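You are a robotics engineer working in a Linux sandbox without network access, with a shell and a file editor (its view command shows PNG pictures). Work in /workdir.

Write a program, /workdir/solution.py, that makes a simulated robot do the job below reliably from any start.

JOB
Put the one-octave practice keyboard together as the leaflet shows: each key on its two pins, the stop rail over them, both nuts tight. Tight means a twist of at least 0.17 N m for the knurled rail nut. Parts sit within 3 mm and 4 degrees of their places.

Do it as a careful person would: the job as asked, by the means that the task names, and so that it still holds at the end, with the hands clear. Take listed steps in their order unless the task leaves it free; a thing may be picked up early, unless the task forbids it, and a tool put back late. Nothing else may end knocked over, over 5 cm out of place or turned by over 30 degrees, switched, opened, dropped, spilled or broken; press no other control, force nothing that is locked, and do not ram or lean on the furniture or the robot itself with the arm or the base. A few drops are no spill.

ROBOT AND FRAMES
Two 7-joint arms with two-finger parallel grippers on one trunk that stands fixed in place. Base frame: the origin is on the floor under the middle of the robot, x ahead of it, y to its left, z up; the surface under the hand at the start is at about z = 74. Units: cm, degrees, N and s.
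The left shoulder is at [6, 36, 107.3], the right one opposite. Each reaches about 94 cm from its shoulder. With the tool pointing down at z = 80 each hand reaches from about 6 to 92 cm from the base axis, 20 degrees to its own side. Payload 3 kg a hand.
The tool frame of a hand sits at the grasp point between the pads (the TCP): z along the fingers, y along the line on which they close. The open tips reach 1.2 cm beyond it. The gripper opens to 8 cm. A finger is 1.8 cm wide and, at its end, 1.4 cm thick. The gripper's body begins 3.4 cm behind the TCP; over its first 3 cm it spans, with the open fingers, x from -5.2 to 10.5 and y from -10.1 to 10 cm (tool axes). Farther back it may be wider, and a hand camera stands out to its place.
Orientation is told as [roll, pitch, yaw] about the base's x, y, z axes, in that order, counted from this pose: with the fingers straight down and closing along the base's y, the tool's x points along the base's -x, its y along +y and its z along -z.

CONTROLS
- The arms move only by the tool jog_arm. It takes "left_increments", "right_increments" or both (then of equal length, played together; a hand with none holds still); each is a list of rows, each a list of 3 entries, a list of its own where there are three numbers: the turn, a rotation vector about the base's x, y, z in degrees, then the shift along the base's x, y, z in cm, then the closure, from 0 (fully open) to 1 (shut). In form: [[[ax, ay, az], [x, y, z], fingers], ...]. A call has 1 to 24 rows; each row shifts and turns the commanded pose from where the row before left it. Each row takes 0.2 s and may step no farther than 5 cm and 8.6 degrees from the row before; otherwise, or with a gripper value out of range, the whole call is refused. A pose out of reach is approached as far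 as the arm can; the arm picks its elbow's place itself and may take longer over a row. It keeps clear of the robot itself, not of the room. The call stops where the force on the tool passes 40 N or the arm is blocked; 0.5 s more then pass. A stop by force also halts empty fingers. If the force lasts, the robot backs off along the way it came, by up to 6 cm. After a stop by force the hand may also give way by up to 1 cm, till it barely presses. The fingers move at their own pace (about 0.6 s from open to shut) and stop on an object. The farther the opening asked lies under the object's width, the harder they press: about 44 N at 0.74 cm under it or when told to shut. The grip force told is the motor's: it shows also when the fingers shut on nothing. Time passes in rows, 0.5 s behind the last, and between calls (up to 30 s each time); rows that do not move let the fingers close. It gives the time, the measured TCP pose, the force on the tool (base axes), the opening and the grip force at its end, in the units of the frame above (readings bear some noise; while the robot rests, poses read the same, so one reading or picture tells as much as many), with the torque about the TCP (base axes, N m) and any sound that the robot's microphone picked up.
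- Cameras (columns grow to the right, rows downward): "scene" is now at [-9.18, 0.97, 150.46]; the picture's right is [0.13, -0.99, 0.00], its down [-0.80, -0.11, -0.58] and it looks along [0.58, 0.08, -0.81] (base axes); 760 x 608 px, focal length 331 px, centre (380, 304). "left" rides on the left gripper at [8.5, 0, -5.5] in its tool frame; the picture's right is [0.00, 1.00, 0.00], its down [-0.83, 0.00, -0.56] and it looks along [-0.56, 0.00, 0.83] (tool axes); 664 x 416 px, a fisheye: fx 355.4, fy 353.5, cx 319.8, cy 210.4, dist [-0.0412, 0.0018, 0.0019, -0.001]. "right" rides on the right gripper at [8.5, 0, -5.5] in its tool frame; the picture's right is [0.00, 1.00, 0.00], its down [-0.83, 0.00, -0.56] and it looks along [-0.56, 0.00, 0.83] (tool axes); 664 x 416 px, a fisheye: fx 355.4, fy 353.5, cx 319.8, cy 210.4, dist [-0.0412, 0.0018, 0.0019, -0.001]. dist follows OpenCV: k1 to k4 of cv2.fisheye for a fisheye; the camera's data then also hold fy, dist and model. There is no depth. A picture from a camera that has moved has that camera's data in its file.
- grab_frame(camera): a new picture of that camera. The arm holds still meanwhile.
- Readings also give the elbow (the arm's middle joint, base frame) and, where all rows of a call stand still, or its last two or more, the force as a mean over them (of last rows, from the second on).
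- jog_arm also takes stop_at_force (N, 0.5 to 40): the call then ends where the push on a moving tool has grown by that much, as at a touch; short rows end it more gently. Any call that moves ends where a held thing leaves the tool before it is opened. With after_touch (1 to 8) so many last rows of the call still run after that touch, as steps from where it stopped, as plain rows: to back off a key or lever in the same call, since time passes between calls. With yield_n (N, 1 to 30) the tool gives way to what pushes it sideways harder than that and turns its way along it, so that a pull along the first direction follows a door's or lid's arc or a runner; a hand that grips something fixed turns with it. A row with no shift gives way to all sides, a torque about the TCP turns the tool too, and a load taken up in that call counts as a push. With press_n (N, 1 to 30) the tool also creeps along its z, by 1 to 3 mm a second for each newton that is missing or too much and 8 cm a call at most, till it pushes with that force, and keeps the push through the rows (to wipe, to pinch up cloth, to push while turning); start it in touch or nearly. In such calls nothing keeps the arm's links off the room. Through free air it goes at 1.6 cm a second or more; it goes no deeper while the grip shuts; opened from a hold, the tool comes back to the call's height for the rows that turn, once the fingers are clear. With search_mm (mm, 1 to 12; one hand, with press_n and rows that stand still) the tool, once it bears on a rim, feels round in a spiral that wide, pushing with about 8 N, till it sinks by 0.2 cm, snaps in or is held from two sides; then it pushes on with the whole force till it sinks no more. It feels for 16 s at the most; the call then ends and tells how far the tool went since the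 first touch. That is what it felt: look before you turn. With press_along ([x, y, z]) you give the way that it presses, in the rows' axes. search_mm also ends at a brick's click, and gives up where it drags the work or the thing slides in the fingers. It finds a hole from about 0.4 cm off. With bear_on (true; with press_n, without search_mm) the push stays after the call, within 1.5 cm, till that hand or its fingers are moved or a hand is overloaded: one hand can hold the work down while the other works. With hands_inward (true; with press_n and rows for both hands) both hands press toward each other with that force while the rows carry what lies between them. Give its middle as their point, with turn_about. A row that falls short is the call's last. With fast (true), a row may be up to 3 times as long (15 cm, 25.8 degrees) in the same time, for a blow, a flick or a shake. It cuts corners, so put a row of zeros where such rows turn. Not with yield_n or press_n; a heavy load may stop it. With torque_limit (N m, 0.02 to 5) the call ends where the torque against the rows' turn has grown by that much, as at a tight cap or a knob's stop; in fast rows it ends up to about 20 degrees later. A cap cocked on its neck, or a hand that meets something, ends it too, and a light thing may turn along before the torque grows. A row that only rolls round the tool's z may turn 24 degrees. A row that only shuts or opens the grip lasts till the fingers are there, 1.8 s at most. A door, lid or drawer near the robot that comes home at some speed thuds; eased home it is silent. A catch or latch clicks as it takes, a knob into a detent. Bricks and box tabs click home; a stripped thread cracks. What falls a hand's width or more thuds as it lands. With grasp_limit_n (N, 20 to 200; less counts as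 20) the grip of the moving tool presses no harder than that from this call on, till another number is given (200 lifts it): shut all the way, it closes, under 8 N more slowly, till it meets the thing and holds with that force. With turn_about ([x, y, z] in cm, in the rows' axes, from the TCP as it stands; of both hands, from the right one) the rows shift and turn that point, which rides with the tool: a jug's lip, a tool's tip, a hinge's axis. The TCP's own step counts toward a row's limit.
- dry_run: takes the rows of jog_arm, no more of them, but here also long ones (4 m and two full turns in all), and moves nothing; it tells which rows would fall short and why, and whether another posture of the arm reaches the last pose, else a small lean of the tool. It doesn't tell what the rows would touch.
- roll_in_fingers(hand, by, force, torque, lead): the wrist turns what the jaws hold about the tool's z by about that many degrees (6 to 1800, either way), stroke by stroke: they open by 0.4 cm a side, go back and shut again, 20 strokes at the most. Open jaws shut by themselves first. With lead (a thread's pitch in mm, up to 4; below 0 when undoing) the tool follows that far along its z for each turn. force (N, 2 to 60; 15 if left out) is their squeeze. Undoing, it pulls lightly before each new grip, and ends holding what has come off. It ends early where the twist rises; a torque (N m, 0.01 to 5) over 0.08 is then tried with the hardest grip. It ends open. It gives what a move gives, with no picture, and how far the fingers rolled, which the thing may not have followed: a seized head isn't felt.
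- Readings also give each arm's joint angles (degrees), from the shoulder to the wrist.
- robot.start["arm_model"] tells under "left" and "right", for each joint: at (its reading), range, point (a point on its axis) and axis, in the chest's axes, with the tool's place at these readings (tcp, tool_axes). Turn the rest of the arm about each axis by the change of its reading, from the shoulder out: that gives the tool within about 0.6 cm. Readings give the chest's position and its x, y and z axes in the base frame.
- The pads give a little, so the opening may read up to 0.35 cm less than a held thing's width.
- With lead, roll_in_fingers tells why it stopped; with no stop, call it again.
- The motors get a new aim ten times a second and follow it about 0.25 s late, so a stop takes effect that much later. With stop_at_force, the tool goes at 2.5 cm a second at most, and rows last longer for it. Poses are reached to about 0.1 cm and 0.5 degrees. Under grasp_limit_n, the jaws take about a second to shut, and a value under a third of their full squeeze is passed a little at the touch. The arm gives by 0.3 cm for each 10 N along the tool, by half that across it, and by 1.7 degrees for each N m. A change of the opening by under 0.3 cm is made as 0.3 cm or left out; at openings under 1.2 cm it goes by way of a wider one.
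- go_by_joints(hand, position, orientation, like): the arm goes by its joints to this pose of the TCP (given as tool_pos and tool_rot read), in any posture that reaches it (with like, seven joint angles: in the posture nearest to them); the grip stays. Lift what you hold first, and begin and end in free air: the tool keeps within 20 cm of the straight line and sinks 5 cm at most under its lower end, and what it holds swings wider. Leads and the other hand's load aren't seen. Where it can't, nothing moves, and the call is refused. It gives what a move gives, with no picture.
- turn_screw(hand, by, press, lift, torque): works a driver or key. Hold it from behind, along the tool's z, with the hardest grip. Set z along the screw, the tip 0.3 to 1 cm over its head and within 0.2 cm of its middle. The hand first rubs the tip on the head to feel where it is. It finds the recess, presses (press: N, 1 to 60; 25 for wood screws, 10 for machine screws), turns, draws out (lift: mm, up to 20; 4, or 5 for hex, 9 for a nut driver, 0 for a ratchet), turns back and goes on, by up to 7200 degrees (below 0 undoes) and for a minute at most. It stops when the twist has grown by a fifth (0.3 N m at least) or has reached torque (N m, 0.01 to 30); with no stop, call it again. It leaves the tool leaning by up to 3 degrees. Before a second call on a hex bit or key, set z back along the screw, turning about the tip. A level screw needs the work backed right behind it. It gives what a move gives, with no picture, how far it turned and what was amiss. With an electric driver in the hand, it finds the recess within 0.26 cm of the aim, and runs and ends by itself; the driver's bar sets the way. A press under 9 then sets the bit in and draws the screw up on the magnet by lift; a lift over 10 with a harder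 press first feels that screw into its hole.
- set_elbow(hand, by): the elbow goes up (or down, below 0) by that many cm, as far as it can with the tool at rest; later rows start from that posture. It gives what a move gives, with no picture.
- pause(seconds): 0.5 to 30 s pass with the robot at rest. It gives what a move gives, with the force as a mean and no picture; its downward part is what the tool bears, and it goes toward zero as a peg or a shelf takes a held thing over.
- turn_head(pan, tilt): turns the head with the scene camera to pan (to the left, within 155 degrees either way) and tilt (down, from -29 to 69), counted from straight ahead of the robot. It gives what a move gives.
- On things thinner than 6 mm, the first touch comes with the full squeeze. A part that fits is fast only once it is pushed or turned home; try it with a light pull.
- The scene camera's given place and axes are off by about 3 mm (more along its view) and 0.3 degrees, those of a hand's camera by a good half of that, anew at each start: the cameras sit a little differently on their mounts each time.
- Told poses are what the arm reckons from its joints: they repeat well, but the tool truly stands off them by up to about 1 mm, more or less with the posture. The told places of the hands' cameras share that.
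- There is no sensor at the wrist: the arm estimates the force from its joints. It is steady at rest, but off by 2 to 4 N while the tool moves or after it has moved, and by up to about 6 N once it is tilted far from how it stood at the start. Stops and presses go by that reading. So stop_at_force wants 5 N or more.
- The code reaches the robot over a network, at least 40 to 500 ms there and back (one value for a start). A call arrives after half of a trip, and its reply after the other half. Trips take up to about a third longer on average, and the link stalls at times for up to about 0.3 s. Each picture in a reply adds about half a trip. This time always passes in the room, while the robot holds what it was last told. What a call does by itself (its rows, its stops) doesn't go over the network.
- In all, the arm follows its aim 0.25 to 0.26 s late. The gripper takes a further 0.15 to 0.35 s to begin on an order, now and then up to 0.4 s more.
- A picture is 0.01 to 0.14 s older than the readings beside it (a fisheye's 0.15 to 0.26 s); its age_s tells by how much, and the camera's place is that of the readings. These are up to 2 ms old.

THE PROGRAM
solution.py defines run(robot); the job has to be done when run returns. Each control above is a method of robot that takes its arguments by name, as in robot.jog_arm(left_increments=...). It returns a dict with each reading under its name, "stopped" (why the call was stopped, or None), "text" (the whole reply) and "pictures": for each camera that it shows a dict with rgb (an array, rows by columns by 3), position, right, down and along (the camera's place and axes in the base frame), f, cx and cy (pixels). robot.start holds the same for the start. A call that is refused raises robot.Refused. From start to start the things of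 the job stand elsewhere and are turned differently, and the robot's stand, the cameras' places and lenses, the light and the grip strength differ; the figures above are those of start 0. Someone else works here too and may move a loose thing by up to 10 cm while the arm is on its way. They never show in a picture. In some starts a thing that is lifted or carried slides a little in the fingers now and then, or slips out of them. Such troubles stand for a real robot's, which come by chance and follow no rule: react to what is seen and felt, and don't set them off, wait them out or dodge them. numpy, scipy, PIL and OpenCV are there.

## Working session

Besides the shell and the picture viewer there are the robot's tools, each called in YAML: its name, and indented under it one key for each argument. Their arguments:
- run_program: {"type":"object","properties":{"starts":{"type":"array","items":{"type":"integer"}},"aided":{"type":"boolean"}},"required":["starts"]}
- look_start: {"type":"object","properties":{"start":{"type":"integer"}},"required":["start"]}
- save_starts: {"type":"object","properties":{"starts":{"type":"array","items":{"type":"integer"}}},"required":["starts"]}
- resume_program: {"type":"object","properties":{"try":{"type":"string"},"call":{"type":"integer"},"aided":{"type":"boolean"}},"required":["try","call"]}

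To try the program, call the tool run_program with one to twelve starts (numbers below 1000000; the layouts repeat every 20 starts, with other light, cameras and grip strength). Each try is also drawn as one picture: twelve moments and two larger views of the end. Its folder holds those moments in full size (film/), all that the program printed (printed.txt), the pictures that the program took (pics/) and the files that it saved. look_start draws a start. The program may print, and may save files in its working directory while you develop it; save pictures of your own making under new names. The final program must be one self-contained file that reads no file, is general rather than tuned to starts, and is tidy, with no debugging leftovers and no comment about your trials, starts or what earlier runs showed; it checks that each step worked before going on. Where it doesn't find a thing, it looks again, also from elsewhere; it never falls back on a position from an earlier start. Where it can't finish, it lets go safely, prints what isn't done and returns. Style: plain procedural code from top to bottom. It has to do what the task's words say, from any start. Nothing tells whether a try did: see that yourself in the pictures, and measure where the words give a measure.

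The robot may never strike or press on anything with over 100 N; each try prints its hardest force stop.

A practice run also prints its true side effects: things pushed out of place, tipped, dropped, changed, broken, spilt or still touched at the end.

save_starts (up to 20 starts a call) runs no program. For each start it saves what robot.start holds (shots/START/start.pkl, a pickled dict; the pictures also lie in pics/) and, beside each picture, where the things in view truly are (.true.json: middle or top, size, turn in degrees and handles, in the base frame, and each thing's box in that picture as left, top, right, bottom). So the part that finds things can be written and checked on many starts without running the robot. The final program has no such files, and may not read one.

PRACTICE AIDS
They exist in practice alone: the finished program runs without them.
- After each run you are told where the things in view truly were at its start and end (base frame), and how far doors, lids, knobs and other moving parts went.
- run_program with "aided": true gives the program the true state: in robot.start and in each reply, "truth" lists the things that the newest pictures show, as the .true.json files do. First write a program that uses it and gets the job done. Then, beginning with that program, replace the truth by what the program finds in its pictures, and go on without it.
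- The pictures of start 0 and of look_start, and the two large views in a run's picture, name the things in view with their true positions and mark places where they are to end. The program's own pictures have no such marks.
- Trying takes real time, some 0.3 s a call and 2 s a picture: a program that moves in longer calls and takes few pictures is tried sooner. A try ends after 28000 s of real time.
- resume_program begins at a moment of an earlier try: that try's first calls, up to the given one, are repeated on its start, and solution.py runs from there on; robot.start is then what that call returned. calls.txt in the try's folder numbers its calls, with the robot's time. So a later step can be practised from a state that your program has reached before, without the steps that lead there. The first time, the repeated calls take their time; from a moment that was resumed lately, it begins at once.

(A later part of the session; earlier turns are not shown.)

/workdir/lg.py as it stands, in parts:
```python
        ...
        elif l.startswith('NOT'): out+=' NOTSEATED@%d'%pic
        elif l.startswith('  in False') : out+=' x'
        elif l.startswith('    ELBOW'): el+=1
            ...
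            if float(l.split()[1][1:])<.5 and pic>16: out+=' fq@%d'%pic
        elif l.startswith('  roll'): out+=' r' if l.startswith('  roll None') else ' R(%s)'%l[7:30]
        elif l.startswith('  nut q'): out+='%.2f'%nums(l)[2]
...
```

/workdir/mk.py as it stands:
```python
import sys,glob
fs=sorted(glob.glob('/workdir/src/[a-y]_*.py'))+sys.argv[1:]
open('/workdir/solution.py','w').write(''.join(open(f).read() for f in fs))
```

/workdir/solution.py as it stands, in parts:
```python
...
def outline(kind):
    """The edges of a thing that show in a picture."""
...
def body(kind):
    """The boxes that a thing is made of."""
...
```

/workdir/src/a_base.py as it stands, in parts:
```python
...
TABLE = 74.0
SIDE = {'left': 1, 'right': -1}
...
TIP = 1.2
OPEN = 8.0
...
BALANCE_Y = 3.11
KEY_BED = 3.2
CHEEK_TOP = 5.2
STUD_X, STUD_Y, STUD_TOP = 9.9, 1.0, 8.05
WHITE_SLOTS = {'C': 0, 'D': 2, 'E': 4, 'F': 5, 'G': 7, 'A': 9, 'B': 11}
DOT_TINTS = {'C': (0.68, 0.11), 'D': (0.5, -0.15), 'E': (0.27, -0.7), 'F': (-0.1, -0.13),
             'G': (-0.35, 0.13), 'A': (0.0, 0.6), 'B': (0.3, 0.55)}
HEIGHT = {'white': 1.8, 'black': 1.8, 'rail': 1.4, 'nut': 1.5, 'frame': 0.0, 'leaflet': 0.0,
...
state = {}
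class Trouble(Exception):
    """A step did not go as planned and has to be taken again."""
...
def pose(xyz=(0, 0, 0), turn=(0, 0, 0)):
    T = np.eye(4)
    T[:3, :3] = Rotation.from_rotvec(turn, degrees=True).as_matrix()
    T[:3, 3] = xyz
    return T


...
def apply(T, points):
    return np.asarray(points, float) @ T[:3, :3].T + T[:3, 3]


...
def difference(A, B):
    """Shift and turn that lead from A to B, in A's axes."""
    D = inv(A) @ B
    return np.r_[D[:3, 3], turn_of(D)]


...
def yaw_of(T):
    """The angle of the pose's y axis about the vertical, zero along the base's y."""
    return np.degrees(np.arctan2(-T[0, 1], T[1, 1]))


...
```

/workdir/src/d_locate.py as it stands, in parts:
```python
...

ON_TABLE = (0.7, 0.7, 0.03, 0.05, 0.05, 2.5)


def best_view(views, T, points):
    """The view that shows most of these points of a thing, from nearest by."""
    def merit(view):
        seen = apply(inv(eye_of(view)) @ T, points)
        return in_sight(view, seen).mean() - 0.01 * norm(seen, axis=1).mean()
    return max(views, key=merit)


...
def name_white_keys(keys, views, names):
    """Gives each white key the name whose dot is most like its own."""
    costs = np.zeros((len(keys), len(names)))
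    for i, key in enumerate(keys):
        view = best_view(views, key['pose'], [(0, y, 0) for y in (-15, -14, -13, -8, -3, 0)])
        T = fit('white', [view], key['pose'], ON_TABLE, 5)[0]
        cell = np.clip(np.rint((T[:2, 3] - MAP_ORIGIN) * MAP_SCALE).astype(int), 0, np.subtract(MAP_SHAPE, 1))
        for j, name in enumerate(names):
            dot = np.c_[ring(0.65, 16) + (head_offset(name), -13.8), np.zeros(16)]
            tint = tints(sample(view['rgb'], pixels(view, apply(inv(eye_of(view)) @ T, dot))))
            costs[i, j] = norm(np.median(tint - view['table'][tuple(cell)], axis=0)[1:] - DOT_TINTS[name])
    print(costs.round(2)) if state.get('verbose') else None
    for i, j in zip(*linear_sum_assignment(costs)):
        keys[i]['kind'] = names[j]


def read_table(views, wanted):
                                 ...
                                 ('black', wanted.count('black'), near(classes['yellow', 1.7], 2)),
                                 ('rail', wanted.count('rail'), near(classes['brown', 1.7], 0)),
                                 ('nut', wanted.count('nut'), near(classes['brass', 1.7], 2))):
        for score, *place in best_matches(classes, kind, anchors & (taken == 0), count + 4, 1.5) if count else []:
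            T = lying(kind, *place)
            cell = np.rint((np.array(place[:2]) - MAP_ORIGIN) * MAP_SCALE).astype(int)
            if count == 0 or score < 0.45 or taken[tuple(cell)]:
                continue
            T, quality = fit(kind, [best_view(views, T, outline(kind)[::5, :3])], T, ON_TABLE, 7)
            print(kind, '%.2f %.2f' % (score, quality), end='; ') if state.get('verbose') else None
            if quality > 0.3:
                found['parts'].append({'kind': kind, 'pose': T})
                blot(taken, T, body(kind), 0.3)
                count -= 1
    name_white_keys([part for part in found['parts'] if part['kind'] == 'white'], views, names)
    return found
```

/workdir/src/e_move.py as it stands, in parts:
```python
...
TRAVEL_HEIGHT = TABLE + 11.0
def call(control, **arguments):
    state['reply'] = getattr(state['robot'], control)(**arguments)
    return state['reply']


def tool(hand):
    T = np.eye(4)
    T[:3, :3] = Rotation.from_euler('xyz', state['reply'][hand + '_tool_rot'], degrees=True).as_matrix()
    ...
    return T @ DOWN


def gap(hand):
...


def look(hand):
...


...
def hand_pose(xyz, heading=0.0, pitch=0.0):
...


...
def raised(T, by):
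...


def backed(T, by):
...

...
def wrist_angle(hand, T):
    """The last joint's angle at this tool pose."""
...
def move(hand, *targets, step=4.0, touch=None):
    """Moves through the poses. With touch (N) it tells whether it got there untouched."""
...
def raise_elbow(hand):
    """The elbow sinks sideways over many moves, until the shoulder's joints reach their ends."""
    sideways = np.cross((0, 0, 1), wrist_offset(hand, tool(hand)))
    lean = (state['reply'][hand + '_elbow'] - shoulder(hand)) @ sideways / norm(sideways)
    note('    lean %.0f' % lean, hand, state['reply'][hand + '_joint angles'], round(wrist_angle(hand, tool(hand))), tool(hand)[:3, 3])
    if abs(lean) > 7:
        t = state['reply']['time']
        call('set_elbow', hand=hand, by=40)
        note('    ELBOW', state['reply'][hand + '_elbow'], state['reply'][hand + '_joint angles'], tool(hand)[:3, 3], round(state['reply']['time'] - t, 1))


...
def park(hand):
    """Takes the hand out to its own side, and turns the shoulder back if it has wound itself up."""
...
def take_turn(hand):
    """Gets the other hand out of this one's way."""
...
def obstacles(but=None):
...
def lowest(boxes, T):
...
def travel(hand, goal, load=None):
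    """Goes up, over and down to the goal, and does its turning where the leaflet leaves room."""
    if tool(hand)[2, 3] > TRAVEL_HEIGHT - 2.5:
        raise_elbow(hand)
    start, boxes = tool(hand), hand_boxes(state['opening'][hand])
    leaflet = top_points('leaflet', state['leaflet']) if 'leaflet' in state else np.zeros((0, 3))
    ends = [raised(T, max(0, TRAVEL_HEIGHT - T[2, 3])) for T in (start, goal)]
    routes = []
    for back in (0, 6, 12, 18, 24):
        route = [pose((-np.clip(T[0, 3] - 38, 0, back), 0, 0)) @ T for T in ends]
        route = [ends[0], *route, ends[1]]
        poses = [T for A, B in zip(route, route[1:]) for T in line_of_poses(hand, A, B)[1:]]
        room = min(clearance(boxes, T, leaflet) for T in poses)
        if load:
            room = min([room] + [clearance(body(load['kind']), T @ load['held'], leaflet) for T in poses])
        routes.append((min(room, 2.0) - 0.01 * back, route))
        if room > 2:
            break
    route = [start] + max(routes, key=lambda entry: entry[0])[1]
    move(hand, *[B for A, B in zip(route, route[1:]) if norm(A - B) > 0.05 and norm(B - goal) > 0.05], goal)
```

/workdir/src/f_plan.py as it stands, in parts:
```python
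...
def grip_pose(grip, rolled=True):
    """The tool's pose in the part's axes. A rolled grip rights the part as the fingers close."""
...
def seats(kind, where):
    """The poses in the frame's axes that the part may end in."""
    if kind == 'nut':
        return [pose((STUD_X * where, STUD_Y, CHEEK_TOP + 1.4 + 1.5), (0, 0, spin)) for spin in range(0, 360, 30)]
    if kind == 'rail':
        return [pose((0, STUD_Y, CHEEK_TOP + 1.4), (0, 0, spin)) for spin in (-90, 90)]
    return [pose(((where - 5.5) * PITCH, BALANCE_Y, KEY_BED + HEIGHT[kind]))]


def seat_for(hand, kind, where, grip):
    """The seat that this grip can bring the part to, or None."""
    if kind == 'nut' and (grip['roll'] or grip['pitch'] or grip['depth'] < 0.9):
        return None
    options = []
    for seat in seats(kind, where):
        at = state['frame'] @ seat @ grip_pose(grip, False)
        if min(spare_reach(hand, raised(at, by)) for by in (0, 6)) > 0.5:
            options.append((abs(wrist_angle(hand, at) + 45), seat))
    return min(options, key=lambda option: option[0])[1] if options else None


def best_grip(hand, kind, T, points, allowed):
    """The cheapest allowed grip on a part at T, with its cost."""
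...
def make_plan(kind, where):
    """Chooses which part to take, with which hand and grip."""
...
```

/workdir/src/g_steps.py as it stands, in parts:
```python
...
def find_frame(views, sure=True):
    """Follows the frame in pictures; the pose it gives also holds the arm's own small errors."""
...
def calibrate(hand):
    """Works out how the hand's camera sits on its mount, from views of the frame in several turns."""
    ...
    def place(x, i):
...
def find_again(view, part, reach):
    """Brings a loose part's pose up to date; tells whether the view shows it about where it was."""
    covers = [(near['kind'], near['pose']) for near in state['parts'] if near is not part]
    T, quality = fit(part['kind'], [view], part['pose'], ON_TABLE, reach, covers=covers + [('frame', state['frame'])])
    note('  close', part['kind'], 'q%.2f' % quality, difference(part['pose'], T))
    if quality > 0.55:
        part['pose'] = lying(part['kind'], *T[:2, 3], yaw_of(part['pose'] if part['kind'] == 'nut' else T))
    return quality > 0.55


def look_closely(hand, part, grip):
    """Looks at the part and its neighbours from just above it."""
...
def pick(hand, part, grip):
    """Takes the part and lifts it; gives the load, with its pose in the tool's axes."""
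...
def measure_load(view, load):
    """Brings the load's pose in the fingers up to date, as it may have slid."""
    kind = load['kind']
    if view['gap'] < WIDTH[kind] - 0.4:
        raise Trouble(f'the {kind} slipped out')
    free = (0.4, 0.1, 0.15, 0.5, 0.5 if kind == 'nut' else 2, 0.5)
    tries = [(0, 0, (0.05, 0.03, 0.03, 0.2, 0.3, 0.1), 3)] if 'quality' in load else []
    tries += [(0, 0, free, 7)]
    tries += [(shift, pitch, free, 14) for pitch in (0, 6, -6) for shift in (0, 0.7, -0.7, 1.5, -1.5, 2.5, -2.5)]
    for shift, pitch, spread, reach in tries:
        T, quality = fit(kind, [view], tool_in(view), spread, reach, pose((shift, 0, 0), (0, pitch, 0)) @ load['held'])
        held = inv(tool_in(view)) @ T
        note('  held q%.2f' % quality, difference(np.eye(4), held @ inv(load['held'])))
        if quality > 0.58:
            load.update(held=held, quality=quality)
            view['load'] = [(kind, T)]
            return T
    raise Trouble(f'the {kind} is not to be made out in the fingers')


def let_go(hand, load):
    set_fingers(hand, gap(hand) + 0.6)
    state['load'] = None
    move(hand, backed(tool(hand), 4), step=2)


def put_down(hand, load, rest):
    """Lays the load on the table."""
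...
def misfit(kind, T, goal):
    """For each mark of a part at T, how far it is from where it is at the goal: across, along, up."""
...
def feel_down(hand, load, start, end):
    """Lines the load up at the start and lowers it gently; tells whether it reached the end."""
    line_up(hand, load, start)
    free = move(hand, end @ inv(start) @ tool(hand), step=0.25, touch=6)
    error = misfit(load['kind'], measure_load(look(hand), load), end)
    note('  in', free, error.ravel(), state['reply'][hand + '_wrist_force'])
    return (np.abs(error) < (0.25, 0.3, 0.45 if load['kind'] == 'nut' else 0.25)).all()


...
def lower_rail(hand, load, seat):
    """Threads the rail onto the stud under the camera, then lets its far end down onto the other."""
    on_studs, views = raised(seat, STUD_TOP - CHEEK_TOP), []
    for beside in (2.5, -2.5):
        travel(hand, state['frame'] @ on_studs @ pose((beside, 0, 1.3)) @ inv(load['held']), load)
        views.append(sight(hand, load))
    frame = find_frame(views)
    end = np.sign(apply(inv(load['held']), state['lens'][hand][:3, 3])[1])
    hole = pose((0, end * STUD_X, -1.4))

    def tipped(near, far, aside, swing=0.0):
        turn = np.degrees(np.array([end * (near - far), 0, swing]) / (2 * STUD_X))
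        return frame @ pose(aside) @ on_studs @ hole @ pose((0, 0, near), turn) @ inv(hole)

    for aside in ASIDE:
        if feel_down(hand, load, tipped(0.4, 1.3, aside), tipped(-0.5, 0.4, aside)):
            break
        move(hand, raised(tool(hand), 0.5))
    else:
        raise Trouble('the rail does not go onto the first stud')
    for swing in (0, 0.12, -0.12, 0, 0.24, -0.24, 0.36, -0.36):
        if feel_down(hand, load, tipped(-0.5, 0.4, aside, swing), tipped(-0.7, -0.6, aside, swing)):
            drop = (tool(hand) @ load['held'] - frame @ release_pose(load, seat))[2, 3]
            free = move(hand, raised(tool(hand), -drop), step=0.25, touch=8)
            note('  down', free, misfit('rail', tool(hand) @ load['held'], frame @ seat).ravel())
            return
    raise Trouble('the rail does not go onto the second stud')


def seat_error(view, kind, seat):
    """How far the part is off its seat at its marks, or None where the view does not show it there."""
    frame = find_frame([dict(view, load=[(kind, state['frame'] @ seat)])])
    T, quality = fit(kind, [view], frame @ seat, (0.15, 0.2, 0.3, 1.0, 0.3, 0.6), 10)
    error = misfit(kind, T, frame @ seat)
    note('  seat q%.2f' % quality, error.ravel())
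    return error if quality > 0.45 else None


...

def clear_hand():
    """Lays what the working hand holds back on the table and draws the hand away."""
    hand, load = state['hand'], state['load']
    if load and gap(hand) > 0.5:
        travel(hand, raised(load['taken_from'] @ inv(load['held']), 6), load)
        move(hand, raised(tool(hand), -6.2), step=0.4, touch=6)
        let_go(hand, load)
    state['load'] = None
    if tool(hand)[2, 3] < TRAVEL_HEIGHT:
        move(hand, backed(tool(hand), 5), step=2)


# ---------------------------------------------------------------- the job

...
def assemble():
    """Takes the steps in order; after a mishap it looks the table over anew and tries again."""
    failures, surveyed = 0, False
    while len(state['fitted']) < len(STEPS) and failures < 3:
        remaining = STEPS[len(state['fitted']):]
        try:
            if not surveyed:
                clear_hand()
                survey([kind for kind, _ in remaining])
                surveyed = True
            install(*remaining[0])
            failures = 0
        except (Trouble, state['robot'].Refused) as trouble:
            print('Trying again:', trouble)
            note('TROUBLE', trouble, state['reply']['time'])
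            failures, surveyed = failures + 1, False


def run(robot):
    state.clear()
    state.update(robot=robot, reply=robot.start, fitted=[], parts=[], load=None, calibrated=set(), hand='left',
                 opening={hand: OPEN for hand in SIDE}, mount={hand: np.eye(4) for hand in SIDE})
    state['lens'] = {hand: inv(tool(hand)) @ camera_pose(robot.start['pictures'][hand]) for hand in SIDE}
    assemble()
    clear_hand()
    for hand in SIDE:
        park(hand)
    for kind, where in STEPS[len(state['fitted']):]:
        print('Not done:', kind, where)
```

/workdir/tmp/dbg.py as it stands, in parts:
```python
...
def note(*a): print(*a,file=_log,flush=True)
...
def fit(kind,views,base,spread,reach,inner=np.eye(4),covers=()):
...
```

```bash
cd /workdir && cp -r src tmp/src_021 && python - <<'E'
def edit(p,*pairs):
    s=open(p).read()
    for a,b in pairs:
        assert s.count(a)==1,(p,a,s.count(a))
        s=s.replace(a,b)
    open(p,'w').write(s)
edit('src/a_base.py',("KEY_BED = 3.2","KEY_BED = 3.3"),
 ("STUD_X, STUD_Y, STUD_TOP = 9.9, 1.0, 8.05\n","STUD_X, STUD_Y, STUD_TOP = 9.9, 1.0, 8.05\nTHREAD_MM = 1.0\nTWIST = 0.3\n"))
edit('src/d_locate.py',
("ON_TABLE = (0.7, 0.7, 0.03, 0.05, 0.05, 2.5)\n\n\n",'''def fit_lying(kind, view, T, reach, covers=()):
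    """Fits a part that lies on the table. It starts from a few turns, as a shadow can pass for an edge."""
    fits = []
    for turn in (0, 3, -3):
        start = T @ pose((np.radians(turn) * 5, 0, 0), (0, 0, turn))
        fits.append(fit(kind, [view], start, (0.7, 0.7, 0.03, 0.05, 0.05, 2.5), reach, covers=covers))
        if fits[-1][1] > 0.92 or kind == 'nut':
            break
    return max(fits, key=lambda entry: entry[1])


'''),
("T = fit('white', [view], key['pose'], ON_TABLE, 5)[0]","T = fit_lying('white', view, key['pose'], 5)[0]"),
("    print(costs.round(2)) if state.get('verbose') else None\n",""),
("            print(kind, '%.2f %.2f' % (score, quality), end='; ') if state.get('verbose') else None\n","            note('   found', kind, '%.2f %.2f' % (score, quality), T[:2, 3], round(yaw_of(T)))\n"),
("T, quality = fit(kind, [best_view(views, T, outline(kind)[::5, :3])], T, ON_TABLE, 7)","T, quality = fit_lying(kind, best_view(views, T, outline(kind)[::5, :3]), T, 7)"),
("if quality > 0.3:","if quality > 0.4:"))
edit('src/e_move.py',
("        t = state['reply']['time']\n",""),
(", tool(hand)[:3, 3], round(state['reply']['time'] - t, 1))",")"),
("    ends = [raised(T, max(0, TRAVEL_HEIGHT - T[2, 3])) for T in (start, goal)]\n",
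"""    ends = [raised(T, max(0, TRAVEL_HEIGHT - T[2, 3])) for T in (start, goal)]
    if load:
        ends = [raised(T, max(0, TABLE + 8.8 - lowest(body(load['kind']), T @ load['held']))) for T in ends]
"""))
edit('src/f_plan.py',
("(0, 0, spin)) for spin in range(0, 360, 30)]","(0, 0, spin)) for spin in range(0, 360, 15)]"),
('''    """The seat that this grip can bring the part to, or None."""''','''    """The seat that this grip can bring the part to, or None. Over a nut the camera stays above the keys."""'''),
("""            options.append((abs(wrist_angle(hand, at) + 45), seat))
""","""            inward = -where * at[:3, 0] @ state['frame'][:3, 0]
            cost = -abs(inward) - 0.1 * inward if kind == 'nut' else abs(wrist_angle(hand, at) + 45)
            options.append((cost, seat))
"""))
p='src/g_steps.py';s=open(p).read()
s=s.replace("T, quality = fit(part['kind'], [view], part['pose'], ON_TABLE, reach, covers=covers + [('frame', state['frame'])])","T, quality = fit_lying(part['kind'], view, part['pose'], reach, covers + [('frame', state['frame'])])")
s=s.replace("""    tries += [(shift, pitch, free, 14) for pitch in (0, 6, -6) for shift in (0, 0.7, -0.7, 1.5, -1.5, 2.5, -2.5)]
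""","""    tries += [(shift, pitch, free, 14) for pitch in (0, 5, -5, 10, -10, 16, -16, 23, -23)
              for shift in (0, 0.7, -0.7, 1.5, -1.5, 2.5, -2.5)]
""")
s=s.replace("""    free = move(hand, end @ inv(start) @ tool(hand), step=0.25, touch=6)
""","""    move(hand, end @ inv(start) @ tool(hand), step=0.25, touch=6)
""").replace("note('  in', free, error","note('  in', error")
s=s.replace("""            free = move(hand, raised(tool(hand), -drop), step=0.25, touch=8)
            note('  down', free, misfit""","""            move(hand, raised(tool(hand), -drop), step=0.25, touch=8)
            note('  down', misfit""")
a=s.index("def seat_error(");b=s.index("# ---------------------------------------------------------------- the job")
s=s[:a]+'''def find_in_place(hand, kind, seat, grip):
    """Looks for the part at its seat, from more than one side if need be; gives its pose or None."""
    first = {'black': -1.5, 'rail': -3.5, 'nut': 0}.get(kind, -8) if grip['spin'] > 0 or kind == 'nut' else 3
    state['opening'][hand] = OPEN
    seen = None
    for along, beside, height in ((first, 0, 8), (first - 2, 2.5, 10), (first + 2, -2.5, 7)):
        at = state['frame'] @ seat @ grip_pose(dict(grip, along=along, roll=0))
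        travel(hand, raised(at @ pose((0, beside, 0)), height))
        view = look(hand)
        goal = find_frame([dict(view, load=[(kind, state['frame'] @ seat)])]) @ seat
        T, quality = fit(kind, [view], goal, (0.15, 0.2, 0.3, 1.0, 0.3, 0.6), 10)
        note('  seat q%.2f' % quality, misfit(kind, T, goal).ravel())
        if quality > 0.55:
            seen = misfit(kind, T, goal)
            if is_home(seen):
                break
    return seen


def is_home(error):
    return error is not None and (np.abs(error) < (0.25, 0.3, 0.35)).all()


def tighten(hand, seat):
    """Runs the nut down its stud until it takes the twist, and does not turn on under it a second time."""
    for _ in range(10):
        reply = call('roll_in_fingers', hand=hand, by=720, force=15, torque=TWIST, lead=THREAD_MM)
        note('  roll', reply['stopped'], reply['fingers rolled'], reply['strokes'], reply[hand + '_joint angles'][6], apply(inv(state['frame'] @ seat), tool(hand)[:3, 3]), reply[hand + '_tool_rot'], reply[hand + '_torque'], reply['time'])
        state['load'], state['opening'][hand] = None, gap(hand)
        if 'twist' in (reply['stopped'] or '') and reply['fingers rolled'] < 90:
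            move(hand, raised(tool(hand), 4))
            return
        under = pose((*tool(hand)[:2, 3], TABLE + seat[2, 3] + 0.3))
        T, quality = fit('nut', [look(hand)], under, (0.1, 0.1, 0.4, 0.1, 0.1, 0.1), 14)
        note('  nut q%.2f' % quality, difference(state['frame'] @ seat, T))
        if quality < 0.55:
            raise Trouble('the nut is not on its stud')
        move(hand, hand_pose(T[:3, 3] + (0, 0, TIP - 0.95), yaw_of(tool(hand))), step=0.4, touch=10)
    raise Trouble('the nut does not get tight')


def fetch(kind, where):
    """Picks a part up with a grip that can bring it to its seat; gives the hand and its load."""
    for _ in range(4):
        plan = make_plan(kind, where)
        hand, part = plan['hand'], plan['part']
        note(kind, where, hand, {k: round(v, 2) for k, v in plan['grip'].items() if v}, plan['rest'] is not None, state['reply']['time'])
        take_turn(hand)
        if hand not in state['calibrated']:
            calibrate(hand)
        look_closely(hand, part, plan['grip'])
        grip = best_grip(hand, kind, part['pose'], obstacles(part), plan['allowed'])[1]
        if grip:
            note('  grip', {k: round(v, 2) for k, v in grip.items() if v})
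            load = pick(hand, part, grip)
            if plan['rest'] is None:
                return hand, load
            put_down(hand, load, plan['rest'])
    raise Trouble(f'no way to take the {kind}')


def take_up_again(kind):
    """Tells whether an earlier attempt has left the part in its place. Round a nut the fingers are set anew."""
    hand, seat, grip = state['placing']
    take_turn(hand)
    error = find_in_place(hand, kind, seat, grip)
    if kind != 'nut' or error is None:
        return is_home(error)
    at = raised(state['frame'] @ seat @ grip_pose(grip), error[0, 2])
    state['opening'][hand] = grip['opening']
    travel(hand, raised(at, 3))
    return move(hand, at, step=0.4, touch=8)


def install(kind, where):
    """One step of the leaflet."""
    if not (state['placing'] and take_up_again(kind)):
        state['placing'] = None
        hand, load = fetch(kind, where)
        seat = seat_for(hand, kind, where, load['grip'])
        state['placing'] = hand, seat, load['grip']
        (lower_rail if kind == 'rail' else lower_onto_pins)(hand, load, seat)
        if kind != 'nut':
            let_go(hand, load)
    hand, seat, grip = state['placing']
    if kind == 'nut':
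        tighten(hand, seat)
    if not is_home(find_in_place(hand, kind, seat, grip)):
        raise Trouble(f'the {kind} is not seated')
    state['fitted'].append((kind, seat))
    state['placing'] = None


def clear_hand():
    """Lays what the working hand holds back on the table and draws the hand away."""
    hand, load = state['hand'], state['load']
    if load and gap(hand) > 0.5:
        move(hand, raised(tool(hand), 3), step=1)
        travel(hand, raised(load['taken_from'] @ inv(load['held']), 8), load)
        move(hand, raised(tool(hand), -8.2), step=0.4, touch=6)
        let_go(hand, load)
    state['load'] = None
    if tool(hand)[2, 3] < TRAVEL_HEIGHT:
        move(hand, backed(tool(hand), 5), step=2)


'''+s[b:]
s=s.replace("failures < 3","failures < 5").replace("parts=[], load=None, calibrated=set(), hand='left',\n                 opening","parts=[], load=None, placing=None, hand='left',\n                 calibrated=set(), opening")
s=s.replace("""    clear_hand()
    for hand in SIDE:
        park(hand)
""","""    try:
        clear_hand()
        for hand in SIDE:
            park(hand)
    except (Trouble, robot.Refused) as trouble:
        print('The hands are not clear:', trouble)
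""")
s=s.replace("""    move(hand, backed(tool(hand), 4), step=2)
""","""    move(hand, backed(tool(hand), 4), raised(backed(tool(hand), 4), 3), step=2)
""")
open(p,'w').write(s)
edit('lg.py',("elif l.startswith('  in False') : out+=' x'","elif l.startswith('STOP'): out+=' x' if 'changed by as much' in l else ' STOP@%d(%s)'%(pic,l[5:90])"),
("out+=' r' if l.startswith('  roll None') else ' R(%s)'%l[7:30]","out+=' r' if l.startswith('  roll None') else ' R(%s)'%(l.split('asked for ')[1].split()[0] if 'asked for' in l else l[7:60])"))
E
python t1.py 0 1 2 3 4 5 6 7 8 9 | cut -c1-330; python mk.py tmp/dbg.py && python -m pyflakes solution.py 2>/dev/null | head; python -c "import ast;ast.parse(open('/workdir/solution.py').read())"
```

```text
0 15 C -0.2,-0.1,0 | E -0.2,-0.2,0 | F 0.0,-0.2,-0 | G 0.3,-0.1,-0 | A -0.2,-0.3,-0 | B -0.2,0.2,0 | D 0.2,0.3,1 | # 0.2,-0.1,-0 | # 0.3,-0.1,0 | # -0.3,-0.2,0 | # -0.1,-0.2,0 | # 0.1,0.0,0 | rail 0.0,-0.2,-0 | nut -0.1,0.1,0 | nut -0.1,-0.2,0 4.5s
1 15 G 0.2,0.3,0 | C 0.3,-0.2,-0 | E 0.3,-0.4,0 | D -0.3,-0.1,0 | A 0.4,-0.4,0 | F 0.5,0.0,0 | B 0.4,0.1,0 | # 0.3,0.1,0 | # 0.3,-0.3,0 | # -0.3,0.0,0 | # -0.3,-0.1,-0 | # 0.3,0.4,1 | rail -0.3,-0.4,-0 | nut -0.3,0.2,0 | nut -0.4,-0.0,0 4.6s
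2 15 D 0.1,-0.3,0 | E 0.0,-0.2,-0 | C 0.0,-0.2,0 | A -0.0,-0.2,0 | B 0.0,-0.2,0 | G -0.1,-0.2,1 | F -0.0,-0.1,0 | # -0.1,0.0,1 | # 0.1,-0.1,0 | # 0.2,-0.3,1 | # 0.2,0.1,1 | # 0.0,-0.2,0 | rail -0.1,0.0,0 | nut -0.2,-0.2,0 | nut -0.0,-0.1,0 4.4s
3 15 F -0.1,0.2,0 | C 0.1,-0.3,0 | G -0.0,-0.1,0 | A 0.1,-0.3,0 | D 0.0,0.1,-0 | B -0.1,0.1,0 | E 0.2,0.2,0 | # 0.1,-0.1,-0 | # 0.0,0.1,0 | # 0.1,-0.4,0 | # -0.2,0.0,0 | # 0.1,0.1,-0 | rail 0.3,0.1,0 | nut 0.0,0.1,0 | nut 0.0,0.0,0 4.2s
4 15 F 0.0,0.1,0 | C 0.1,-0.1,1 | A 0.1,-0.1,0 | B 0.1,-0.1,-0 | G 0.1,-0.2,0 | D 0.1,-0.1,-0 | E 0.1,-0.1,-0 | # 0.0,-0.1,-0 | # -0.1,0.1,0 | # 0.1,-0.1,-0 | # -0.1,0.2,-0 | # -0.0,0.0,0 | rail 0.1,0.2,-0 | nut 0.0,0.1,0 | nut -0.1,0.2,0 4.5s
5 15 F -0.0,0.1,-0 | A -0.0,-0.3,0 | E -0.0,-0.2,0 | B 0.1,-0.2,-0 | C -0.1,-0.1,0 | G 0.0,-0.1,-0 | D -0.1,-0.2,0 | # 0.1,-0.1,-0 | # 0.0,-0.2,0 | # -0.0,-0.1,-0 | # -0.1,-0.2,-1 | # -0.2,-0.0,-0 | rail 0.1,-0.1,0 | nut 0.1,-0.1,0 | nut -0.2,-0.0,0 4.6s
6 15 F 0.1,0.1,0 | D 0.0,0.2,-0 | A 0.2,-0.2,0 | E 0.1,-0.2,0 | G 0.2,-0.1,-0 | B -0.2,-0.2,0 | C 0.2,0.0,0 | # -0.0,-0.3,-0 | # -0.1,0.2,-1 | # -0.0,-0.1,-0 | # 0.1,-0.2,0 | # 0.1,-0.2,0 | rail 0.3,-0.1,0 | nut 0.0,0.0,0 | nut -0.3,-0.2,0 5.1s
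7 15 F 0.2,-0.1,-0 | E 0.2,-0.2,-0 | A 0.2,-0.1,-0 | G 0.2,-0.1,0 | C 0.2,-0.1,0 | B 0.2,-0.1,0 | D 0.1,-0.1,-0 | # 0.2,-0.1,0 | # 0.1,-0.1,-0 | # 0.3,-0.2,-0 | # 0.2,-0.0,0 | # -0.1,0.3,-0 | rail -0.2,-0.2,-0 | nut -0.2,0.1,0 | nut -0.2,-0.2,0 5.3s
8 15 C -0.2,0.3,-0 | A 0.1,-0.4,0 | D 0.3,0.1,-0 | G 0.3,-0.1,-0 | B -0.1,0.0,-0 | F 0.1,-0.3,-0 | E -0.3,-0.0,-0 | # 0.2,0.1,0 | # -0.1,-0.3,0 | # 0.2,0.0,1 | # 0.5,0.1,-0 | # 0.2,-0.1,-0 | rail 0.0,0.3,-0 | nut 0.2,-0.2,0 | nut 0.1,-0.2,0 5.1s
9 15 D 0.2,0.1,-0 | E 0.1,-0.2,0 | B 0.2,0.0,0 | F 0.1,-0.0,-0 | C 0.2,-0.2,0 | A 0.2,-0.1,-0 | G 0.1,-0.2,-0 | # 0.2,-0.1,0 | # 0.2,-0.1,0 | # 0.2,0.0,-1 | # 0.2,0.1,0 | # -0.2,0.0,-0 | rail 0.1,0.2,-0 | nut 0.1,-0.2,0 | nut 0.1,0.2,0 4.3s
```

```bash
cd /workdir && python - <<'E'
p='src/g_steps.py';s=open(p).read()
a="""        move(hand, raised(tool(hand), -8.2), step=0.4, touch=6)
        let_go(hand, load)
"""
assert a in s
s=s.replace(a,a+"        state['placing'] = None\n")
open(p,'w').write(s)
E
python mk.py tmp/dbg.py && python -c "import ast;ast.parse(open('/workdir/solution.py').read())"
```

```text
(no output)
```

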